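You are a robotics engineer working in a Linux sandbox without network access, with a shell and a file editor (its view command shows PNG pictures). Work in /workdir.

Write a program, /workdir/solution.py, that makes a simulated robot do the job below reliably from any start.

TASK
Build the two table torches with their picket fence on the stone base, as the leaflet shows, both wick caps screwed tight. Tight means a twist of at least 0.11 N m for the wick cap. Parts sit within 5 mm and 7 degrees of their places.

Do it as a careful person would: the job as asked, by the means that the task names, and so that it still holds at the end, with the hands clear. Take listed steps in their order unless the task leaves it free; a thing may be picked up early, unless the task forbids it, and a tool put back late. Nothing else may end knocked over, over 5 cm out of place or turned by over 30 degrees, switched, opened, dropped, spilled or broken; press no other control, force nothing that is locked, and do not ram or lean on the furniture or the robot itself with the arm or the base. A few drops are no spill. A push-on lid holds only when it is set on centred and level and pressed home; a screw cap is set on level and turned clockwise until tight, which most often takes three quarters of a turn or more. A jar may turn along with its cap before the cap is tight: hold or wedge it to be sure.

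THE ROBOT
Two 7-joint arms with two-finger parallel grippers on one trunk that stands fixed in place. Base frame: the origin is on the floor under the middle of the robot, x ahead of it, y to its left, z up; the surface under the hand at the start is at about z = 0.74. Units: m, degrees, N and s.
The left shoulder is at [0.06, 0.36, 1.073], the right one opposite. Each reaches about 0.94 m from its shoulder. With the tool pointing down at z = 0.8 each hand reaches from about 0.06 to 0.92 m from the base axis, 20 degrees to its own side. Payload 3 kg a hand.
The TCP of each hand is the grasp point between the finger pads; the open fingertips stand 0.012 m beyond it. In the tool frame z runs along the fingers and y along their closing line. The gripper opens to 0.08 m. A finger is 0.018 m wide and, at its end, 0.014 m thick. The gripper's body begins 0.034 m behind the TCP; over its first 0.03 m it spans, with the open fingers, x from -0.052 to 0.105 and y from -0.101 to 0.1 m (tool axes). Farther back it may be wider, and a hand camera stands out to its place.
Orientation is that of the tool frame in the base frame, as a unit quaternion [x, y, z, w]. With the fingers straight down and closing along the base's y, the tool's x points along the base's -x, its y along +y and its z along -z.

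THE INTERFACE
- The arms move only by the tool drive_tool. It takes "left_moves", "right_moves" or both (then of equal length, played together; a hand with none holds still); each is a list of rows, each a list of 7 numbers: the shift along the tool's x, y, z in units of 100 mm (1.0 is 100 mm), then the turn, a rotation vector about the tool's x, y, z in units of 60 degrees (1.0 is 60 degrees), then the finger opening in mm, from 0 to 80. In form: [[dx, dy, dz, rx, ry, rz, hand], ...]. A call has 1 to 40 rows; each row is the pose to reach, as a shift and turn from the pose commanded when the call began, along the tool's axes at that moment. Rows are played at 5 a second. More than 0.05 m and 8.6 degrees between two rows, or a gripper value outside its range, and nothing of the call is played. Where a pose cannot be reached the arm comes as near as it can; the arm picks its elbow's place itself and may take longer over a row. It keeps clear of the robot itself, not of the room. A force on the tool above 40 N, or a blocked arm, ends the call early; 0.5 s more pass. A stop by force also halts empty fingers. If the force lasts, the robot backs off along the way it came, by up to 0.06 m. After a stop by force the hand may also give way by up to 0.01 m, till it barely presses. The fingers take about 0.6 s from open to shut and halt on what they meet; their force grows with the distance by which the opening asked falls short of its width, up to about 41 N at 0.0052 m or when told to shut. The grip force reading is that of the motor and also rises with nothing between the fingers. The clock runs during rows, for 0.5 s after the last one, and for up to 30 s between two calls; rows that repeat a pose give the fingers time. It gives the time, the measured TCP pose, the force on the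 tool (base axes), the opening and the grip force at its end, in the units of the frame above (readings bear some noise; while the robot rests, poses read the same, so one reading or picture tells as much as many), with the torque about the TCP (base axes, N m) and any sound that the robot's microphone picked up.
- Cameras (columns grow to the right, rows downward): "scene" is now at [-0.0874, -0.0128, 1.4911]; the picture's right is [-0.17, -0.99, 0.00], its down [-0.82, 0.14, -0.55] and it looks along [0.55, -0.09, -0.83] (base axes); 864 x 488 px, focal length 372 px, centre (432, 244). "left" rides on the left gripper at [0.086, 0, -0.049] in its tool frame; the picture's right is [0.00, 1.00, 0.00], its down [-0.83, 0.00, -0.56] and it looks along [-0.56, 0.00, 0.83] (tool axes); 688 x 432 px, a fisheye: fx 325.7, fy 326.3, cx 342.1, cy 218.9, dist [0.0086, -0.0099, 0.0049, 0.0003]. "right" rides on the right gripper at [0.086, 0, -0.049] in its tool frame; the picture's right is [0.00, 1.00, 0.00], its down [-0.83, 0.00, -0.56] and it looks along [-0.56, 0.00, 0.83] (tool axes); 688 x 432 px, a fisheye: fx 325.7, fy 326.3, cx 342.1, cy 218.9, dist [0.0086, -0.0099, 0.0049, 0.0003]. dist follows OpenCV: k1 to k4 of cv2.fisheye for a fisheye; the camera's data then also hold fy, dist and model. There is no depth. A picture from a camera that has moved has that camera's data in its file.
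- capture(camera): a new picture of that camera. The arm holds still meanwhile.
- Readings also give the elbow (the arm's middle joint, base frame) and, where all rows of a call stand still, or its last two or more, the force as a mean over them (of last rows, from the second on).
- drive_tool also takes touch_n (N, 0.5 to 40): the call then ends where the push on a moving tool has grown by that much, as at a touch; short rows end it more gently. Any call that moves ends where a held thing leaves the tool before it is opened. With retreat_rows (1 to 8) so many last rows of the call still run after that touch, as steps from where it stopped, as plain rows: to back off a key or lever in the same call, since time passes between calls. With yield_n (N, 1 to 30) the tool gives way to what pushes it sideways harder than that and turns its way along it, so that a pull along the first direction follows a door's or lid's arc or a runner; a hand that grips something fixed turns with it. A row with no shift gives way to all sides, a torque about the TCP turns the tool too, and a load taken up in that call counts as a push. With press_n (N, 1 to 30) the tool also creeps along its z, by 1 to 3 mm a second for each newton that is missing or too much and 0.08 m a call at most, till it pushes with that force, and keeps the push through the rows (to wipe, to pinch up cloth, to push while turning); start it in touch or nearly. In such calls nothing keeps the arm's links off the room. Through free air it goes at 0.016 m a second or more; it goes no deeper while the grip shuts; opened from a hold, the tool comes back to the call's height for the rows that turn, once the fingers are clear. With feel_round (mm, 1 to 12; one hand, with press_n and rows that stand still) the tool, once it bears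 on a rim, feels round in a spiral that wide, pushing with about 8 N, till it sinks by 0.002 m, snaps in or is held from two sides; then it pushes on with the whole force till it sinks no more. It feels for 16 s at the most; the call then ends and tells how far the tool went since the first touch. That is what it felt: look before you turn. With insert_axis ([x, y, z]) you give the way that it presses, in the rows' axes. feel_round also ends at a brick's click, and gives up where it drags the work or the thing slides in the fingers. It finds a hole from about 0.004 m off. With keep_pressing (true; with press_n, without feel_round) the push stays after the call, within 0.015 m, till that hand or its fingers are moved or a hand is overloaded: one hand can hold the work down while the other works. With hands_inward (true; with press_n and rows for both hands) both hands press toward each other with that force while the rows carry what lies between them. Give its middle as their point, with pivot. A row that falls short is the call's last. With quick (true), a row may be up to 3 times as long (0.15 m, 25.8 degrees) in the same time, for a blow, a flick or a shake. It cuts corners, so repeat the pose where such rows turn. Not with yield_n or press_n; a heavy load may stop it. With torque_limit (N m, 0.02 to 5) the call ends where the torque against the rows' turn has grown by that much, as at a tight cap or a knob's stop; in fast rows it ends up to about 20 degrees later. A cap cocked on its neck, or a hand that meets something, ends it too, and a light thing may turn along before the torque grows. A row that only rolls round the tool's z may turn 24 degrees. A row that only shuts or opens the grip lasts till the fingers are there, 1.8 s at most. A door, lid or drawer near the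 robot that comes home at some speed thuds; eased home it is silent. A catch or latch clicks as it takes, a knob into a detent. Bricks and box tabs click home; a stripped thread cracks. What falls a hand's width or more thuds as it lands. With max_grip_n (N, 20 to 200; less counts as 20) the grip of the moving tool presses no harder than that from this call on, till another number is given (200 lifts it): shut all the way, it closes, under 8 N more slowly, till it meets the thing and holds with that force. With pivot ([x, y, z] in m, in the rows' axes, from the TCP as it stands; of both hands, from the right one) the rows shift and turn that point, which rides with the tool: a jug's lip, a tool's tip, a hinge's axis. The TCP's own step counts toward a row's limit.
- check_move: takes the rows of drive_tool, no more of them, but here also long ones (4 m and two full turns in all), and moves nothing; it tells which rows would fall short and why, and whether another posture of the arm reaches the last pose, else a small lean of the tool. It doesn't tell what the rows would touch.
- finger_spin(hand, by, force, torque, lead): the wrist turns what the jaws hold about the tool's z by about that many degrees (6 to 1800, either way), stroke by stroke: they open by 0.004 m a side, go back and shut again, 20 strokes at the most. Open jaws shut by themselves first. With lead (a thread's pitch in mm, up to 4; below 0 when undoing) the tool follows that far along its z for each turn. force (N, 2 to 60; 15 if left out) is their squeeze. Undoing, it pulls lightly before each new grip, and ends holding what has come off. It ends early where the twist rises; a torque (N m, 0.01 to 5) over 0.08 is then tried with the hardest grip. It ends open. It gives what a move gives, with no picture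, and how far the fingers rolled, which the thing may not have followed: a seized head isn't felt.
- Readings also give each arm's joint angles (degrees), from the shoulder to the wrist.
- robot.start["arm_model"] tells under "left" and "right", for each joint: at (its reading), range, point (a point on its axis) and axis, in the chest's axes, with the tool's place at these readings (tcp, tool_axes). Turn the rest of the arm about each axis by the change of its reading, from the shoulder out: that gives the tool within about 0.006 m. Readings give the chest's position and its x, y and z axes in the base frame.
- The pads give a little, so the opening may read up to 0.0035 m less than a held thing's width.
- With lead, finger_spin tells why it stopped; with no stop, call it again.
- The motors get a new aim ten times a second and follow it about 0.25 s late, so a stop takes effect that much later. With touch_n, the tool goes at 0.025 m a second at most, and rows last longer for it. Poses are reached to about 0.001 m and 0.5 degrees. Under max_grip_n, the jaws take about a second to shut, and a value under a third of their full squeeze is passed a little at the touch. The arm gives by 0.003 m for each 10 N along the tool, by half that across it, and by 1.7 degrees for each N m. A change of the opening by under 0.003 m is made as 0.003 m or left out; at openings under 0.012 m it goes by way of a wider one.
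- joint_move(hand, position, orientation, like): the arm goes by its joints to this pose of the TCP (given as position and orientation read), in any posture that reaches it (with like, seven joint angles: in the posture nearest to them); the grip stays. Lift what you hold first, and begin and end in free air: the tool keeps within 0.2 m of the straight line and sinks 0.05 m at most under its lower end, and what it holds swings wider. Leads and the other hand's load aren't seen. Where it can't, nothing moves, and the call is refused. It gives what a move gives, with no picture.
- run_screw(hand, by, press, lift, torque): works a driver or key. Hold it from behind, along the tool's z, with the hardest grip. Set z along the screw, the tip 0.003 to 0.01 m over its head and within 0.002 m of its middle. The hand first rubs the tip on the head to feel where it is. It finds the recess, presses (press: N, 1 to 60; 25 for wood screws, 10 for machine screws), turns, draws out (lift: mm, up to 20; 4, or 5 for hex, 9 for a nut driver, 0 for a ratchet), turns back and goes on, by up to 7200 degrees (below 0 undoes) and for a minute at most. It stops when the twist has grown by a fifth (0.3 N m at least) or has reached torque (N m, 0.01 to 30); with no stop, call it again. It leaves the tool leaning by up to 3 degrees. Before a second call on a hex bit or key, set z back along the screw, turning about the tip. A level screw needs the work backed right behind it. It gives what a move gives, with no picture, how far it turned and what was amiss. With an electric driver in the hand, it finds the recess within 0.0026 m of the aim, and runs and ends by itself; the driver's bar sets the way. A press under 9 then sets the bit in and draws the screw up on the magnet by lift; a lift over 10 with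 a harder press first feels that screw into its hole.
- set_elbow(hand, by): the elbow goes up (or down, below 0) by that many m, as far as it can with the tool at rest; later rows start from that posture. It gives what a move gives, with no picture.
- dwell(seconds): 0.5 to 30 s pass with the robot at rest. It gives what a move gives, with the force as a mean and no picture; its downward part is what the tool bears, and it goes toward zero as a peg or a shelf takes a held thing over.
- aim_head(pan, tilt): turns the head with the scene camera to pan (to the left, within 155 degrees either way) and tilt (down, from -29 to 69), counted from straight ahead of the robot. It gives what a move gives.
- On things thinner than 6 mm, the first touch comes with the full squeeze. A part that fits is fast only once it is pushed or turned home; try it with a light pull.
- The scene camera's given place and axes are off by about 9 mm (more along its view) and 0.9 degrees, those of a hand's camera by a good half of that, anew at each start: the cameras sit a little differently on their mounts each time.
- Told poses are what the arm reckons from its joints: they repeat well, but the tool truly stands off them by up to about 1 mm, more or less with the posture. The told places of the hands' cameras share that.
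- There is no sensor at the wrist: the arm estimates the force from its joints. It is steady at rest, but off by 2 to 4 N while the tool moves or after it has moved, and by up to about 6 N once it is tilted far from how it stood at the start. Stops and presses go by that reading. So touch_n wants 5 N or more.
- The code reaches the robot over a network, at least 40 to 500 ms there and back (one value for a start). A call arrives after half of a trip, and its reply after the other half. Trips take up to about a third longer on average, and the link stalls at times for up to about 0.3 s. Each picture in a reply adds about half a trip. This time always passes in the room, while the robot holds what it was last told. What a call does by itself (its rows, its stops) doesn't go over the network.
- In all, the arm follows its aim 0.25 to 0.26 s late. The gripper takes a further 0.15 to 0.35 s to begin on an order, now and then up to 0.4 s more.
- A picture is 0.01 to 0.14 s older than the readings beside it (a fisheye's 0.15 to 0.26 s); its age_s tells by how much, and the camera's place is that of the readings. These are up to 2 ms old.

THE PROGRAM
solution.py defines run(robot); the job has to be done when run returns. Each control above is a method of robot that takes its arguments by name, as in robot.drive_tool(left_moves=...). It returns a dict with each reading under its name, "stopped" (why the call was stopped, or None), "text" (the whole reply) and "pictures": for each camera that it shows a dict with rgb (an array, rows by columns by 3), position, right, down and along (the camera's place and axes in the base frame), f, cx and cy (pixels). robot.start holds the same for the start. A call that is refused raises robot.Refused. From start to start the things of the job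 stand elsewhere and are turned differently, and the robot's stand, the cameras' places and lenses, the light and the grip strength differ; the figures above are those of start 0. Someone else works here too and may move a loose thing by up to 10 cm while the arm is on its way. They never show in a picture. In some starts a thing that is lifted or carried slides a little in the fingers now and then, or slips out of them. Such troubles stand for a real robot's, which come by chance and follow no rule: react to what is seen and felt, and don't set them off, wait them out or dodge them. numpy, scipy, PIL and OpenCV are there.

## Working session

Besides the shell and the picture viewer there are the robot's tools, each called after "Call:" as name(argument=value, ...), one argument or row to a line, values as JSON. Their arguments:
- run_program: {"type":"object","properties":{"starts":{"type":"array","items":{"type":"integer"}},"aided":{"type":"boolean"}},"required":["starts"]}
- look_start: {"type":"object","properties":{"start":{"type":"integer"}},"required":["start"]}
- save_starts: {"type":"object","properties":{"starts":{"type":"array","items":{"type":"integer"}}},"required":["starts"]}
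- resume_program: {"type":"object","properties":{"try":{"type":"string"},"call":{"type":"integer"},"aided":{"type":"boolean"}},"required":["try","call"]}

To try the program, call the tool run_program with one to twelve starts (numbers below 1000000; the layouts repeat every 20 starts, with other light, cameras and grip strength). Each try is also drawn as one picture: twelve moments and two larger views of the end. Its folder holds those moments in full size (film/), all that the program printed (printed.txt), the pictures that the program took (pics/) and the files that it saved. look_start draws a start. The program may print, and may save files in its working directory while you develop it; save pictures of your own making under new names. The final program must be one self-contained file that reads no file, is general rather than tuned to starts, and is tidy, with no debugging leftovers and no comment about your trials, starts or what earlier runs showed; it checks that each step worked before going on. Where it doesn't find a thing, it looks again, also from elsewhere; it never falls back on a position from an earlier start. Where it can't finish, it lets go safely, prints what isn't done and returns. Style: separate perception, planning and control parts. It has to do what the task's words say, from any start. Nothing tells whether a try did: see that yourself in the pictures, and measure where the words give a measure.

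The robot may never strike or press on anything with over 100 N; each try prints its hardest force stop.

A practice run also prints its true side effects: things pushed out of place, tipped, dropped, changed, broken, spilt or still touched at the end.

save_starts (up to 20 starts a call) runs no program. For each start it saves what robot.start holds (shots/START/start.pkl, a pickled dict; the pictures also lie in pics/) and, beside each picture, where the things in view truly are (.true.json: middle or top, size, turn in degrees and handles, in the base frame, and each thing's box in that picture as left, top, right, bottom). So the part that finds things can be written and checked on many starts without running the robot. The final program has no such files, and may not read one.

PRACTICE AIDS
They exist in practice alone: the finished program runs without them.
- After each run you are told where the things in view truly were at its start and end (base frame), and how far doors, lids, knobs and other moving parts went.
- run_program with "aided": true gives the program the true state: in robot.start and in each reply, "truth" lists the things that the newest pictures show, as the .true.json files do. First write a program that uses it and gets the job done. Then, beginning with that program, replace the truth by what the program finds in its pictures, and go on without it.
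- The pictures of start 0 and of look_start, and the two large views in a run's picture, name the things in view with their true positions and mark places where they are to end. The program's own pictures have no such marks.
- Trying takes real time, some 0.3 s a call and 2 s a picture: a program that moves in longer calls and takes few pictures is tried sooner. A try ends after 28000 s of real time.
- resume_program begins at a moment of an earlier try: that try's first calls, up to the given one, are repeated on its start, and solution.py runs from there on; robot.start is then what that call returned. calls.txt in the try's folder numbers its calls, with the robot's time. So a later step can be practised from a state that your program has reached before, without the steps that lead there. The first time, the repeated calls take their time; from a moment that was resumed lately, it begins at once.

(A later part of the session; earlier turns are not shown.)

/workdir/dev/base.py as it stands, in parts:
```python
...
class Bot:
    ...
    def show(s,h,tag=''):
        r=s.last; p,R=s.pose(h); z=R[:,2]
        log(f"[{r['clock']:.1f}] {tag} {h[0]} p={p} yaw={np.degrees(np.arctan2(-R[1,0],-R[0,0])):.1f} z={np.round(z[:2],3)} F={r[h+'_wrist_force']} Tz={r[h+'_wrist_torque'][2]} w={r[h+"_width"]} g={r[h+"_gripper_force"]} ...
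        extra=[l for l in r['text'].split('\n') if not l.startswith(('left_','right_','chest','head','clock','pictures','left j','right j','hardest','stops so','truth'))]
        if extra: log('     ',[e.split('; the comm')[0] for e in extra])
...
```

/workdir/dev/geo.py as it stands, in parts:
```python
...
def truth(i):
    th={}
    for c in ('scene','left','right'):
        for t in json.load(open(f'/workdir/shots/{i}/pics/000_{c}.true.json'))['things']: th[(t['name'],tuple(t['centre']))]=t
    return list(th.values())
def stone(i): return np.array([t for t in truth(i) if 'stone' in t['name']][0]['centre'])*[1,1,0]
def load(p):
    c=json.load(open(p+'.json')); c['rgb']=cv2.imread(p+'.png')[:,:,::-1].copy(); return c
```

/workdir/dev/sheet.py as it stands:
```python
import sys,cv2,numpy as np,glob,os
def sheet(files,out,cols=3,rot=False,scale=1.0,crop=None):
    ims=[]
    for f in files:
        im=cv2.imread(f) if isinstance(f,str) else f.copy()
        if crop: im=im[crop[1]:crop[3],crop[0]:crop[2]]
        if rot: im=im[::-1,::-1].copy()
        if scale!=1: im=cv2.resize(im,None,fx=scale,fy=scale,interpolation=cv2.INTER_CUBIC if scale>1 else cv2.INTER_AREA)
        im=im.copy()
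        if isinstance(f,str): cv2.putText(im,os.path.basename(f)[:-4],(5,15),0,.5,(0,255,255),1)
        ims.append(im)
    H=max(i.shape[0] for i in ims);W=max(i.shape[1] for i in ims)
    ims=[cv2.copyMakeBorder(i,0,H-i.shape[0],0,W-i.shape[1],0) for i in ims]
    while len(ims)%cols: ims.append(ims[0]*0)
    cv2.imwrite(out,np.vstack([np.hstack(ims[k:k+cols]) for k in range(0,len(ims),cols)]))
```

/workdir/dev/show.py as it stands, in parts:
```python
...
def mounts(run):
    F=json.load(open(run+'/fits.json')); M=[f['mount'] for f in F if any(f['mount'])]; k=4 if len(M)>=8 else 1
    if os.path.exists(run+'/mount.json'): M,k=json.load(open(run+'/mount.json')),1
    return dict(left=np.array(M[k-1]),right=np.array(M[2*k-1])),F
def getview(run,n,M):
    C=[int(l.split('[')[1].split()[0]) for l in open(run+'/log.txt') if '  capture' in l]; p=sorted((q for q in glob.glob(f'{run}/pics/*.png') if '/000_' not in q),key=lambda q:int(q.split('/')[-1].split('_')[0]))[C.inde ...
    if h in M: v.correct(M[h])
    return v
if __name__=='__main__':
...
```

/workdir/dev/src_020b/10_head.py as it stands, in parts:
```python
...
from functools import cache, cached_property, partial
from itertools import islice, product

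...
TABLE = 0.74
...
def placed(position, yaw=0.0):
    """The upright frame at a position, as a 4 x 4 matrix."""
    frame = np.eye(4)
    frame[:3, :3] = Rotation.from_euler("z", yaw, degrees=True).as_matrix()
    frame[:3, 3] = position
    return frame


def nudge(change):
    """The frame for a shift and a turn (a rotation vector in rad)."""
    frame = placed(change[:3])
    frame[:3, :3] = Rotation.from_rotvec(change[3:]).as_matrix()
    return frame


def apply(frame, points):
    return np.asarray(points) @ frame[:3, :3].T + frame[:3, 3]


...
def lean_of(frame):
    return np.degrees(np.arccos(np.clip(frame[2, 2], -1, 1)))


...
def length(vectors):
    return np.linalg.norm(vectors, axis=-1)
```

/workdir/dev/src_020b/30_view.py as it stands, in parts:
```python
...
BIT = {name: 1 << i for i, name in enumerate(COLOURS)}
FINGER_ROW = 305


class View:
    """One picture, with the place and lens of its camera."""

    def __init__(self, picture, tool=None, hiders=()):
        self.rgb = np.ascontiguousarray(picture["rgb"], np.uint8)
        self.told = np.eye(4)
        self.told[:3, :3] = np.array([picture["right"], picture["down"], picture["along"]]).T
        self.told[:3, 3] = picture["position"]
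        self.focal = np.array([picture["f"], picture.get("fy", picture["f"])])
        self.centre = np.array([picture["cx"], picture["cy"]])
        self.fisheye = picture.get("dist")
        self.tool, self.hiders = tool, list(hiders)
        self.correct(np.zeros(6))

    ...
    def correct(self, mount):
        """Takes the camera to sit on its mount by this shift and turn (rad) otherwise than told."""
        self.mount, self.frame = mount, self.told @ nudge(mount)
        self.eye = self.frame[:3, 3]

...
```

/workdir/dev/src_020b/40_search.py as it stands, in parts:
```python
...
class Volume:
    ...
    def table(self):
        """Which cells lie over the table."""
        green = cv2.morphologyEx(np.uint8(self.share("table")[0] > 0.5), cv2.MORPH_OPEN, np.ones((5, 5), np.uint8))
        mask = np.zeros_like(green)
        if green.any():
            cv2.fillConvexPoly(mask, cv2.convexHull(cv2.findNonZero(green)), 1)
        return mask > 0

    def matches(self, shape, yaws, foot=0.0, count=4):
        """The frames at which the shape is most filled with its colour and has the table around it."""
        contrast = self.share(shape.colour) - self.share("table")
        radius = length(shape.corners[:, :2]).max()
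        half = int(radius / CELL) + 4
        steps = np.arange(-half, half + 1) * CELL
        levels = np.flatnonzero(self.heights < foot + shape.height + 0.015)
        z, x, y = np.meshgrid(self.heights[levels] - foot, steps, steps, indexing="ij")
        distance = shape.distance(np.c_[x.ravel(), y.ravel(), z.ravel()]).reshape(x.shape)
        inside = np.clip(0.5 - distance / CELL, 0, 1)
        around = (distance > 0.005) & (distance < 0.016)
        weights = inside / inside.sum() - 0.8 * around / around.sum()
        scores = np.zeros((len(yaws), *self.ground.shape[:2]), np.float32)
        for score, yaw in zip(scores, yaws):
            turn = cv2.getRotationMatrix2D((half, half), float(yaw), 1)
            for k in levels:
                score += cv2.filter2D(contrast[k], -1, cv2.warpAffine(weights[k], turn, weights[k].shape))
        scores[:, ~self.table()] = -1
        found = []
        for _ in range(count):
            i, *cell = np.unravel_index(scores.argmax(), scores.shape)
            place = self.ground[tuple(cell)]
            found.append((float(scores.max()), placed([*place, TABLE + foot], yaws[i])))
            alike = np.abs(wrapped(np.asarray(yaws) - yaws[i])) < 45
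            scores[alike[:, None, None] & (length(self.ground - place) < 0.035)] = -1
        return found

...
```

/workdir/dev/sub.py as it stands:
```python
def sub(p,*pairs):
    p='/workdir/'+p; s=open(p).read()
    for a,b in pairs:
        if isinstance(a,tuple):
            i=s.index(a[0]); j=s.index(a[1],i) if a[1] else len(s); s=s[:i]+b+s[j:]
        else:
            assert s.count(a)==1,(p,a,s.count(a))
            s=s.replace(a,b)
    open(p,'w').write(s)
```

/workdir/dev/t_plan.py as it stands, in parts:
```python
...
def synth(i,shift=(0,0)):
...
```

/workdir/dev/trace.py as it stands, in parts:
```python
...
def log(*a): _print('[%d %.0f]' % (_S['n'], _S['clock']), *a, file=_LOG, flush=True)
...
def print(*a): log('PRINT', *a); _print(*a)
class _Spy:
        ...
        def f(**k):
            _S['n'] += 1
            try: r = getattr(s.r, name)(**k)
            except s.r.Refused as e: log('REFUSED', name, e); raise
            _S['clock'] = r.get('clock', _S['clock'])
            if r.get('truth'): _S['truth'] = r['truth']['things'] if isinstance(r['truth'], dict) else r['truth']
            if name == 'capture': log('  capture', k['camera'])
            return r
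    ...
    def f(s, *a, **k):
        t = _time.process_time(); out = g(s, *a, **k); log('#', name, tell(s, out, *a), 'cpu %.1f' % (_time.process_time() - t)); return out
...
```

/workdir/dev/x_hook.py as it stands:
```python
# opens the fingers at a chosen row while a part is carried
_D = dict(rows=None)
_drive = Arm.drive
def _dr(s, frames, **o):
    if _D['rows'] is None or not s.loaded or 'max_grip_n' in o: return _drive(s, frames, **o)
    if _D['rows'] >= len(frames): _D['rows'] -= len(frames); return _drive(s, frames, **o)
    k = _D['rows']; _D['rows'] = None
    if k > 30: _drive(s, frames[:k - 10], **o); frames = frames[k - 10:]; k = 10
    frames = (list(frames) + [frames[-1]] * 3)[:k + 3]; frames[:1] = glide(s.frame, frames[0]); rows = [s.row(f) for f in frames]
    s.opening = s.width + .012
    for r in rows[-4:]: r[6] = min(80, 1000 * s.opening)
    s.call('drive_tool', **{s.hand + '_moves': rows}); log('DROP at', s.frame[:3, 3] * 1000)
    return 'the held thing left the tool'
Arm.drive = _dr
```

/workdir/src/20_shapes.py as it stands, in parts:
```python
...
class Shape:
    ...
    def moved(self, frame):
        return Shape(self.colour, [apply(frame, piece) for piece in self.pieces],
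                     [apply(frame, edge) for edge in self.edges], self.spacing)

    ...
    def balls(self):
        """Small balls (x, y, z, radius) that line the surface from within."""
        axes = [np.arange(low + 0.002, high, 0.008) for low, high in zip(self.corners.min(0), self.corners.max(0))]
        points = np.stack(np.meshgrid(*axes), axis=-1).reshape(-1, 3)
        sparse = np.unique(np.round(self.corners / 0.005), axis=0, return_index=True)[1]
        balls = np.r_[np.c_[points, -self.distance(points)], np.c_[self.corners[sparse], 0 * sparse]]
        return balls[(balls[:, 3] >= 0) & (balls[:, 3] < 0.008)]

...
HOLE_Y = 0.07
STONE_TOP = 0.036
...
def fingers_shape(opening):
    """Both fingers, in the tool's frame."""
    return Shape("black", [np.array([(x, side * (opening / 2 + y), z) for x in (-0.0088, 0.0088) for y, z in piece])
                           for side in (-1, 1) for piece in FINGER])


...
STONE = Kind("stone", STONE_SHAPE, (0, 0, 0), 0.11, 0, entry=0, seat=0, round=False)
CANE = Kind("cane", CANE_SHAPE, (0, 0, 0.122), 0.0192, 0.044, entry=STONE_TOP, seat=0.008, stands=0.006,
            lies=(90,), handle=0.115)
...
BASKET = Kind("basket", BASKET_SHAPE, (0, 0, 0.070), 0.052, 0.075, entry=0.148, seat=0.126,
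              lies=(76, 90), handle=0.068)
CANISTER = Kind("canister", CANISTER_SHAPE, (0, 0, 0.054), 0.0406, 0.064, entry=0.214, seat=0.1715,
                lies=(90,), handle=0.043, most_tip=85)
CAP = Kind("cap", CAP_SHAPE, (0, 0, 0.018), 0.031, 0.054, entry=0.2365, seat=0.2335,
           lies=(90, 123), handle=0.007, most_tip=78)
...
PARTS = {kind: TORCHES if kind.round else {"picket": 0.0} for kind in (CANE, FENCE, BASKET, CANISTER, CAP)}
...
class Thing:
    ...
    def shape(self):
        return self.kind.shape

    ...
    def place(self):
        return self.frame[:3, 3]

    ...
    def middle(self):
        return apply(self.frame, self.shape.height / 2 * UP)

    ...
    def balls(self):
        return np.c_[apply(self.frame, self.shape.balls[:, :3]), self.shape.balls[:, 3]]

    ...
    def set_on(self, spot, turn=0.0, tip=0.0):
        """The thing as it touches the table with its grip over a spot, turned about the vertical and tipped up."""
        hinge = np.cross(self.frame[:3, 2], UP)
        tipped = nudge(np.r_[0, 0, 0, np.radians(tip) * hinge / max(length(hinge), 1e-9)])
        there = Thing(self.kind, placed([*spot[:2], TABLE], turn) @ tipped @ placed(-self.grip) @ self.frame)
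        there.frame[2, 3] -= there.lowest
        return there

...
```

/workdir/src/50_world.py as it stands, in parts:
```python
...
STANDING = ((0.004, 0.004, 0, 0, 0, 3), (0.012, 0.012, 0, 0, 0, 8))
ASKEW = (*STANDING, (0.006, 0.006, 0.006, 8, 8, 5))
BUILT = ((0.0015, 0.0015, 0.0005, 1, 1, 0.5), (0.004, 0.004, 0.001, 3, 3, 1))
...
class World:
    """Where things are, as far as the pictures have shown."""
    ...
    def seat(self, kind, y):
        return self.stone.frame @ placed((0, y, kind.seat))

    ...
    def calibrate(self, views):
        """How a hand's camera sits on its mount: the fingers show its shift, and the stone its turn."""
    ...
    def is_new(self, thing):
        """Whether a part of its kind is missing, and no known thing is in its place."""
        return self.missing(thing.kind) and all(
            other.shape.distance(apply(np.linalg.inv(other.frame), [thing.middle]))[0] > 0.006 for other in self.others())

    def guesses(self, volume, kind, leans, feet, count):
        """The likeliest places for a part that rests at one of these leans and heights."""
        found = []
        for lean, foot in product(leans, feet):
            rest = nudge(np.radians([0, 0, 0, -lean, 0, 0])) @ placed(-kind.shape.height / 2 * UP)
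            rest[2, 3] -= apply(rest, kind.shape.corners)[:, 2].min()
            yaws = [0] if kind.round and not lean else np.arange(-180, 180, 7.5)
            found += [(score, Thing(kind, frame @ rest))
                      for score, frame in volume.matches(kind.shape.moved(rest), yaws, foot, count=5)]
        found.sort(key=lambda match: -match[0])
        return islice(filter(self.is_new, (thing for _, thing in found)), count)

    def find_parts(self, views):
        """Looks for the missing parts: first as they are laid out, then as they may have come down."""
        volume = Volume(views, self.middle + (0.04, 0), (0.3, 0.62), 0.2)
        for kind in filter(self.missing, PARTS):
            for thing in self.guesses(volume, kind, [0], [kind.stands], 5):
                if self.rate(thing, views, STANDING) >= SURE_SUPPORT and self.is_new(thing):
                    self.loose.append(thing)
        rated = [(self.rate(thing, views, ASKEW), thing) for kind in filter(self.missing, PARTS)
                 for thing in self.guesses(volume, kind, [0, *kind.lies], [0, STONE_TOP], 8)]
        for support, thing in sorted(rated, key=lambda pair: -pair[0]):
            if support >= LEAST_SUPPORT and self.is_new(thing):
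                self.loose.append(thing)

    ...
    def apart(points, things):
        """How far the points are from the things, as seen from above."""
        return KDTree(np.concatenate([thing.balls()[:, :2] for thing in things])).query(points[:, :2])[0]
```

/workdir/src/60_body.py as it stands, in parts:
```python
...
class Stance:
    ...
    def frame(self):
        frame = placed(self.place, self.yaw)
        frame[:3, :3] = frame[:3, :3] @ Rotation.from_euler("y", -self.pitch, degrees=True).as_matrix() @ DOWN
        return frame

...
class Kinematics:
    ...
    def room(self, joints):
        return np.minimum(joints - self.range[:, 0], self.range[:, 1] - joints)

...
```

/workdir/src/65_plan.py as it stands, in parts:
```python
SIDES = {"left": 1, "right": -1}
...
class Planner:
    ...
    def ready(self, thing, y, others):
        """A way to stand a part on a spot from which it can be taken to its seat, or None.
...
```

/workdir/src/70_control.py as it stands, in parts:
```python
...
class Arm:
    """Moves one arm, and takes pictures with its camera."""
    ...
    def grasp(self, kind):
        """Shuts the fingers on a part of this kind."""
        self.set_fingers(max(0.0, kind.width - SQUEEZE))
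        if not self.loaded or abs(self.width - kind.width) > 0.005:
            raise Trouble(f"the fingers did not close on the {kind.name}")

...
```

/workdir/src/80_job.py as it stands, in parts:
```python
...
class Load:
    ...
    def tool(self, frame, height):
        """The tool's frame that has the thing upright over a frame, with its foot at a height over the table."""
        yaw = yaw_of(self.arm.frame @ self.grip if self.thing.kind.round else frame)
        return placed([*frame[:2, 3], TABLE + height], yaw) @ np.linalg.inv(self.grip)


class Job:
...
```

```bash
cd /workdir/dev; python3 - <<'EOF'
from sub import sub
sub('src/30_view.py',
('FINGER_ROW = 305\n','FINGER_ROW = 305\nHAND_CAMERA = (0.086, 0, -0.049)\n'),
('self.told[:3, 3] = picture["position"]','self.told[:3, 3] = picture["position"] if tool is None else apply(tool, HAND_CAMERA)'),
('"""One picture, with the place and lens of its camera."""','''"""One picture, with the place and lens of its camera. A hand's camera is placed by the tool's frame."""'''))
sub('dev/show.py',
("    if h in M: v.correct(M[h])\n","""    if h!='scene':
        import re; p=[l for l in open(run+'/log.txt') if l[0]=='[' and int(l[1:].split()[0])<n and re.match(r'\\S+ \\S+ +%s \\w+( T)? p='%h[0],l)][-1]
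        v.tool[:3,3]=np.array(re.search(r'p=\\[([^]]*)\\]',p)[1].split(),float)/1000; v.told[:3,3]=apply(v.tool,HAND_CAMERA); v.hiders=[(fingers_shape(round(float(re.search(r'w=(\\S+)',p)[1])/1000,3)),v.tool)]
    v.correct(M.get(h,np.zeros(6)))
"""),
("""M=[f['mount'] for f in F if any(f['mount'])]; k=4 if len(M)>=8 else 1""","""M=[f['mount'] for f in F if any(f['mount'])]; k=len(M)//2"""))
sub('dev/x_hook.py',("or not s.loaded or","or not _D['job'].load or"),("_drive = Arm.drive","_drive = Arm.drive; _init = Job.__init__\ndef _in(s, r): _init(s, r); _D['job'] = s\nJob.__init__ = _in"))
EOF
cat > t_cal.py <<'EOF'
from show import *
import lib
np.set_printoptions(precision=1)
_f=fit_outline; S=[]
def spy(*a,**k): f=_f(*a,**k); S.append(f); return f
lib.fit_outline=spy
for run in sum((sorted(glob.glob('/workdir/runs/'+p)) for p in sys.argv[1:]),[]):
    C=[(int(l[1:].split()[0]),l.split()[-1]) for l in open(run+'/log.txt') if '  capture' in l and 'scene' not in l][:10]; F=json.load(open(run+'/fits.json'))
    c=np.array([.05*round(F[2]['frame'][0][3]/.05),.03 if F[2]['frame'][1][3]>0 else -.02,TABLE]); w=World(); w.stone=Thing(STONE,placed(c+[.003,-.003,0])); out=[]; M=[]
    for h in SIDES:
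        V=[getview(run,n,{}) for n,q in C if q==h]; m=w.calibrate(V); M.append(m.tolist()); out+=[h[0],'%.2f %.2f'%(S[-2].support,S[-1].support),m[:3]*1000,np.degrees(m[3:]),'err',(S[-1].frame[:3,3]-c)*1000]
    print(run[-9:],*out); json.dump(M,open(run+'/mount.json','w'))
EOF
python3 t_cal.py '021*' & python3 t_cal.py '020*' > /tmp/o2; wait; cat /tmp/o2
```

```text
21_start1 l 0.81 0.97 [-0.9  3.3  1.7] [-0.1 -0.1 -0.2] err [ 0.3  0.1 -0.1] r 0.79 0.95 [-2.  -5.9 -2.9] [-0.1  0.4 -0.1] err [-0.3  0.3  0.5]
1_start13 l 0.81 0.95 [ 2.1 -4.2  2. ] [-0.6  0.2 -0.4] err [-0.6 -0.5 -0.4] r 0.70 0.97 [  1.    2.  -11.1] [ 0.2 -0.1  0.3] err [-0.4  0.5  0.2]
1_start14 l 0.74 0.97 [ 0.9  2.4 -8.1] [-0.3  0.3 -0.3] err [ 0.2 -1.2 -0.6] r 0.72 0.97 [-1.6 -0.6 -9. ] [-0.4  0.4  0.6] err [1.1 0.2 0.8]
1_start15 l 0.83 0.92 [-5.2  4.   2.6] [-0.  -0.3 -0.3] err [ 0.7 -1.4 -0.1] r 0.78 0.87 [ 1.9  1.  -2.2] [0.2 0.3 0.9] err [ 1.1 -0.7  1.2]
1_start16 l 0.76 0.98 [-5.3  2.8  0.6] [-0.3  0.   0.2] err [ 0.3  0.4 -0.3] r 0.79 0.99 [ 0.3 -2.3  0.6] [-0.1 -0.  -0.1] err [0.2 0.6 0.3]
21_start2 l 0.80 0.96 [-5.2 -0.2 -1.8] [ 0.2  0.3 -0.4] err [ 0.2  0.3 -0.7] r 0.79 0.95 [ 1.6 -1.1 -0.9] [ 0.3 -0.1 -0.1] err [0.  0.3 0.6]
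21_start6 l 0.81 0.95 [-3.3 -2.1  0.4] [ 0.5  0.1 -0.2] err [-0.2  0.3 -0.6] r 0.71 0.96 [ 2.5  4.4 -6.1] [-0.3 -0.2  0.6] err [0.1 0.5 0.3]
21_start8 l 0.80 0.98 [-1.8 -0.5 -5.9] [ 0.1 -0.5  0.3] err [-0.9 -0.3 -0.8] r 0.75 0.99 [ 2.8  3.8 -1.9] [-0.2 -0.   0.2] err [-0.7  0.4 -0.1]
_start100 l 0.82 0.98 [-0.1 -0.2  1. ] [-0.4  0.1  0.5] err [-0.3  0.  -0.3] r 0.80 0.97 [ 1.   1.9 -0.4] [ 0.4 -0.2 -0.1] err [-0.   0.2  0. ]
_start101 l 0.79 0.97 [3.8 0.4 6.2] [-0.3  0.3  0.1] err [ 0.  -0.7 -0.2] r 0.79 0.91 [4.9 3.  5. ] [-0.1  0.2 -0.6] err [-0.2  0.5  0.2]
_start104 l 0.81 0.95 [-0.3 -4.3  1.7] [ 0.3 -0.2  0.1] err [0.3 0.  0.1] r 0.82 0.97 [ 0.8 -2.9  7. ] [0.5 0.2 0. ] err [-0.1 -0.1 -0.2]
_start105 l 0.80 0.97 [ 2.3  1.1 -1.6] [-0.4  0.2 -0.6] err [-0.6 -0.9 -0.3] r 0.74 0.97 [-1.1  1.7 -6.1] [-0.6  0.5 -0.6] err [ 0.4 -0.6  0.4]
_start109 l 0.82 0.99 [-3.  -0.1  0.5] [ 0.2  0.3 -0.3] err [ 0.3 -0.1  0.1] r 0.82 0.99 [-6.3  3.2  4.4] [0.2 0.2 0.1] err [0.  0.4 0.2]
_start112 l 0.77 0.95 [ 2.7  3.1 -4.5] [ 0.1 -0.3 -0.6] err [ 0.1  0.2 -0.2] r 0.69 0.97 [ 2.1  7.3 -2.9] [-0.3  0.3  0. ] err [-0.3  0.4  0.3]
_start117 l 0.67 0.99 [ -6.    5.  -12.1] [ 0.5 -0.5  0.5] err [ 0.6 -0.  -0. ] r 0.79 0.96 [6.6 3.2 2.6] [-0.1  0.3 -0.2] err [0.4 0.7 1. ]
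_start118 l 0.75 0.98 [-1.3  5.9 -5.9] [ 0.1  0.1 -0.2] err [ 0.6 -1.  -0.2] r 0.81 0.97 [-4.   0.4  9. ] [ 0.5 -0.1  0.4] err [ 0.  -0.8  0.5]
```

```bash
cd /workdir/dev; cat > t_fall.py <<'EOF'
from show import *
import lib
np.set_printoptions(precision=0)
def final_views(run):
    M,F=mounts(run); C=[int(l[1:].split()[0]) for l in open(run+'/log.txt') if '  capture' in l and 'scene' not in l][-18:]
    V=[getview(run,n,M) for n in C]; w=World(); w.stone=Thing(STONE,np.array([f for f in F if f['name']=='stone'][-1]['frame'])); w.middle=w.stone.place[:2]
    return w,V[:5]+V[9:14],V
if __name__=='__main__':
  verbose=os.environ.get('V','').split(',')
  for run in sum((sorted(glob.glob('/workdir/runs/'+p)) for p in sys.argv[1:]),[]):
    if not os.path.exists(run+'/truth.json'): continue
    w,V,A=final_views(run); T=[t for t in json.load(open(run+'/truth.json')) if t['name'].split()[-1] in [k.name for k in PARTS]]; t0=time.time()
    _r=World.rate; S={}
    def spy(s,th,*a):
        m=th.middle; q=_r(s,th,*a); S[th]=q
        if th.kind.name in verbose: print('    ',th.kind.name,(m-s.stone.place)*1000,'->',(th.middle-s.stone.place)*1000,'lean %.0f sup %.2f'%(lean_of(th.frame),q))
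        return q
    World.rate=spy; w.find_parts(V); more=any(map(w.missing,PARTS))
    if more: w.find_parts(A)
    World.rate=_r; out=[]; left=list(w.loose)
    for t in T:
        c=[th for th in left if t['name'].endswith(th.kind.name) and length(th.middle-t['centre'])<.02]
        if c: left.remove(c[0]); e=length(c[0].middle-t['centre'])*1000; out+=['%s %.2f e%.0f l%.0f/%s'%(c[0].kind.name,S[c[0]],e,lean_of(c[0].frame),t.get('tilt'))]*bool(e>3.5 or S[c[0]]<.66 or c[0].fallen or c[0].lowest>.01)
        else: out.append('MISSED %s %s tilt %s'%(t['name'].split()[-1],(np.array(t['centre'])-w.stone.place)*1000,t.get('tilt')))
    print(run[-11:],'more'*more,'%.0fs'%(time.time()-t0),'; '.join(out),*['EXTRA %s %.2f %s l%.0f'%(th.kind.name,S[th],(th.middle-w.stone.place)*1000,lean_of(th.frame)) for th in left],flush=True)
EOF
V=canister python3 t_fall.py 021_start8 > /tmp/o1 & V=basket python3 t_fall.py 021_start16 > /tmp/o2; wait; cat /tmp/o1 /tmp/o2
```

```text
     canister [  25. -290.   32.] -> [  25. -290.   32.] lean 0 sup 0.33
     canister [135. 470.  32.] -> [135. 470.  32.] lean 0 sup 0.32
     canister [  25. -295.   21.] -> [  28. -288.   21.] lean 90 sup 0.76
     canister [  30. -290.   21.] -> [  32. -279.   20.] lean 87 sup 0.69
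     canister [  30. -290.   21.] -> [  30. -290.   21.] lean 90 sup 0.37
     canister [  25. -295.   21.] -> [  25. -295.   21.] lean 90 sup 0.30
     canister [  25. -290.   32.] -> [  25. -290.   32.] lean 0 sup 0.33
     canister [  30. -295.   21.] -> [  30. -295.   21.] lean 90 sup 0.34
     canister [-90. 615.  57.] -> [-90. 615.  57.] lean 90 sup 0.44
     canister [-90. 615.  57.] -> [-90. 615.  57.] lean 90 sup 0.32
     canister [-15. -95.  68.] -> [-16. -92.  68.] lean 0 sup 0.86
     canister [  20. -265.   57.] -> [  20. -265.   57.] lean 90 sup 0.16
     canister [-135.  615.   57.] -> [-135.  615.   57.] lean 90 sup 0.22
     canister [-140.  615.   57.] -> [-140.  615.   57.] lean 90 sup 0.20
     canister [  20. -270.   57.] -> [  20. -270.   57.] lean 90 sup 0.32
     canister [ -15. -105.   57.] -> [ -15. -105.   57.] lean 90 sup 0.32
     canister [-135.  615.   68.] -> [-135.  615.   68.] lean 0 sup 0.07
     canister [  20. -270.   68.] -> [  20. -270.   68.] lean 0 sup 0.24
/021_start8 more 51s canister 0.86 e1 l0/0; canister 0.76 e1 l90/90; cap 0.82 e1 l0/0
     basket [-75. 275.  44.] -> [-78. 274.  44.] lean 0 sup 0.72
     basket [ 305. -455.   44.] -> [ 305. -455.   44.] lean 0 sup 0.21
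     basket [ -0. 215.  44.] -> [ -0. 215.  44.] lean 0 sup 0.27
     basket [ 15. 220.  26.] -> [ 15. 220.  26.] lean 90 sup 0.21
     basket [-75. 155.  25.] -> [-77. 157.  25.] lean 76 sup 0.78
     basket [-75. 155.  26.] -> [-77. 157.  26.] lean 75 sup 0.81
     basket [-80. 240.  80.] -> [-80. 240.  80.] lean 0 sup 0.33
     basket [-35. 615.  80.] -> [-35. 615.  80.] lean 0 sup 0.26
     basket [ 270. -450.   80.] -> [ 270. -450.   80.] lean 0 sup 0.32
     basket [ 305. -455.   44.] -> [ 305. -455.   44.] lean 0 sup 0.21
     basket [ -0. 215.  44.] -> [ -0. 215.  44.] lean 0 sup 0.27
021_start16  48s basket 0.81 e1 l75/76; cap 0.73 e1 l123/123
```

```bash
cd /workdir/dev; python3 - <<'EOF'
from sub import sub
sub('src/50_world.py',
('ASKEW = (*STANDING, (0.006, 0.006, 0.006, 8, 8, 5))','ASKEW = ((0.007, 0.007, 0, 0, 0, 5), (0.006, 0.006, 0.006, 8, 8, 5))'),
('''volume.matches(kind.shape.moved(rest), yaws, foot, count=5)]
        found.sort(key=lambda match: -match[0])
        return islice(filter(self.is_new, (thing for _, thing in found)), count)
''','''volume.matches(kind.shape.moved(rest), yaws, foot, count=8)]
        tried = []
        for _, thing in sorted(found, key=lambda match: -match[0]):
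            if len(tried) < count and self.is_new(thing) and sum(length(thing.middle - at) < 0.05 for at in tried) < 5:
                tried.append(thing.middle)
                yield thing
'''),
('[0, STONE_TOP], 8)]','[0, STONE_TOP], 16)]'))
sub('src/40_search.py',('scores[:, ~self.table()] = -1','scores[:, ~binary_erosion(self.table(), iterations=3)] = -1'))
sub('src/10_head.py',('from itertools import islice, product','from itertools import product'))
EOF
cat > t_up.py <<'EOF'
# t_up.py seed starts : random fallen parts in synthetic worlds
from t_plan import *
rng=np.random.default_rng(int(sys.argv[1])); np.set_printoptions(precision=0)
def tell(p,c): return p and '%s y%d p%d -> l%.0f y%d p%d at %s c%.1f'%(p.hand[0],p.grasp.yaw,p.grasp.pitch,lean_of(p.goal.frame),p.release.yaw,p.release.pitch,(p.release.place-c)[:2]*100,p.cost)
def case(w,k,lean,near):
    c=w.stone.place; two=[t for t in w.loose if t.kind is k]; rng.shuffle(two); old=two[0]; order=list(PARTS); j=order.index(k); second=rng.random()<.5
    others=[w.stone]+[t for t in w.loose if order.index(t.kind)>j]+[Thing(q,w.seat(q,y)) for q in order[:j] for y in PARTS[q].values()]+[Thing(k,w.seat(k,HOLE_Y)) if second else two[1]]
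    for _ in range(300):
        at=old.place[:2]+rng.uniform(.3,1)*near*(c[:2]-old.place[:2])+rng.normal(size=2)*.04
        th=Thing(k,nudge(np.radians([0,0,0,-lean,0,0]))); th=th.set_on(at,rng.uniform(-180,180))
        if w.apart(th.balls(),others).min()>.003 and cdist(th.balls()[:,:2],w.room[w.room[:,2]<.8,:2]).min()>.003 and th.middle[0]>c[0]-.18: break
    return th,others,-HOLE_Y if second else HOLE_Y
if __name__=='__main__':
 for i in map(int,sys.argv[2:]):
    w,pl=synth(i); c=w.stone.place
    for k,lean in ((CANE,90),(BASKET,76),(CANISTER,90),(CAP,123)):
      for near in (0,1):
        th,others,y=case(w,k,lean,near); t=time.time(); p=pl.ready(th,y,others)
        print(i,k.name,(th.middle-c)[:2]*100,round(th.heading),tell(p,c),'%.0fs'%(time.time()-t),flush=True)
EOF
timeout 560 python3 t_up.py 1 3 18 > /tmp/o1 & timeout 560 python3 t_up.py 2 1 4 > /tmp/o2; wait; cat /tmp/o1 /tmp/o2
```

```text
3 cane [ 9. 15.] -9 r y10 p0 -> l90 y35 p0 at [ 12. -33.] c4.6 42s
3 cane [-2. 18.] 132 None 26s
3 basket [-8. 32.] -80 l y-79 p24 -> l0 y-45 p-52 at [-10.  39.] c2.7 2s
3 basket [-9.  8.] -86 None 23s
3 canister [ -9. -18.] 159 r y-41 p-45 -> l5 y-60 p40 at [ -8. -24.] c7.8 2s
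3 canister [-9. -7.] 113 None 33s
3 cap [-16. -31.] 154 r y154 p24 -> l45 y0 p-54 at [-11. -33.] c6.8 1s
3 cap [ -2. -23.] 128 r y128 p24 -> l45 y-30 p-54 at [ -1. -26.] c6.8 2s
18 cane [ 2. 36.] 130 l y-50 p24 -> l0 y-105 p-66 at [-1. 42.] c5.3 1s
18 cane [-2. 15.] -161 None 13s
18 basket [-15.  27.] -43 l y-43 p12 -> l0 y45 p-64 at [-12.  22.] c2.6 2s
18 basket [-11.  22.] -76 l y-75 p12 -> l0 y45 p-63 at [-12.  22.] c2.7 2s
18 canister [-15. -26.] -27 r y-7 p24 -> l5 y120 p-61 at [-12. -36.] c5.2 2s
18 canister [ -7. -15.] 138 None 9s
18 cap [ -9. -21.] 75 r y74 p24 -> l45 y-15 p-54 at [-12. -24.] c6.6 1s
18 cap [ -7. -10.] 124 None 17s
1 cane [-7. 33.] -8 None 19s
1 cane [ 3. 17.] 29 l y28 p-12 -> l0 y-45 p78 at [18.  7.] c9.5 4s
1 basket [-16.  33.] 126 l y-33 p-36 -> l0 y-105 p40 at [-12.  33.] c6.7 4s
1 basket [ 8. 22.] 56 l y36 p0 -> l0 y-90 p-75 at [-9. 41.] c4.8 2s
1 canister [ -2. -18.] 51 r y50 p24 -> l5 y15 p-61 at [ -9. -28.] c4.4 2s
1 canister [-10.  -1.] -174 r y6 p12 -> l90 y6 p12 at [  3. -38.] c1.4 32s
1 cap [  8. -29.] 145 r y-14 p0 -> l123 y100 p0 at [  6. -28.] c2.5 24s
1 cap [  1. -16.] 159 None 37s
4 cane [ 6. 23.] 80 None 21s
4 cane [-8.  5.] -100 None 29s
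4 basket [-17.  18.] 170 l y-189 p0 -> l0 y-135 p-76 at [-12.  22.] c3.2 2s
4 basket [-8. 31.] -164 l y-184 p24 -> l0 y-30 p-51 at [-11.  36.] c4.5 2s
4 canister [  9. -21.] 46 r y45 p24 -> l5 y165 p-61 at [ 11. -24.] c5.0 1s
4 canister [13. 10.] 174 None 43s
4 cap [ -9. -36.] -119 r y-118 p24 -> l45 y75 p-54 at [ -9. -38.] c7.8 3s
4 cap [ -7. -24.] 46 r y65 p24 -> l45 y135 p-53 at [  3. -27.] c7.3 3s
```

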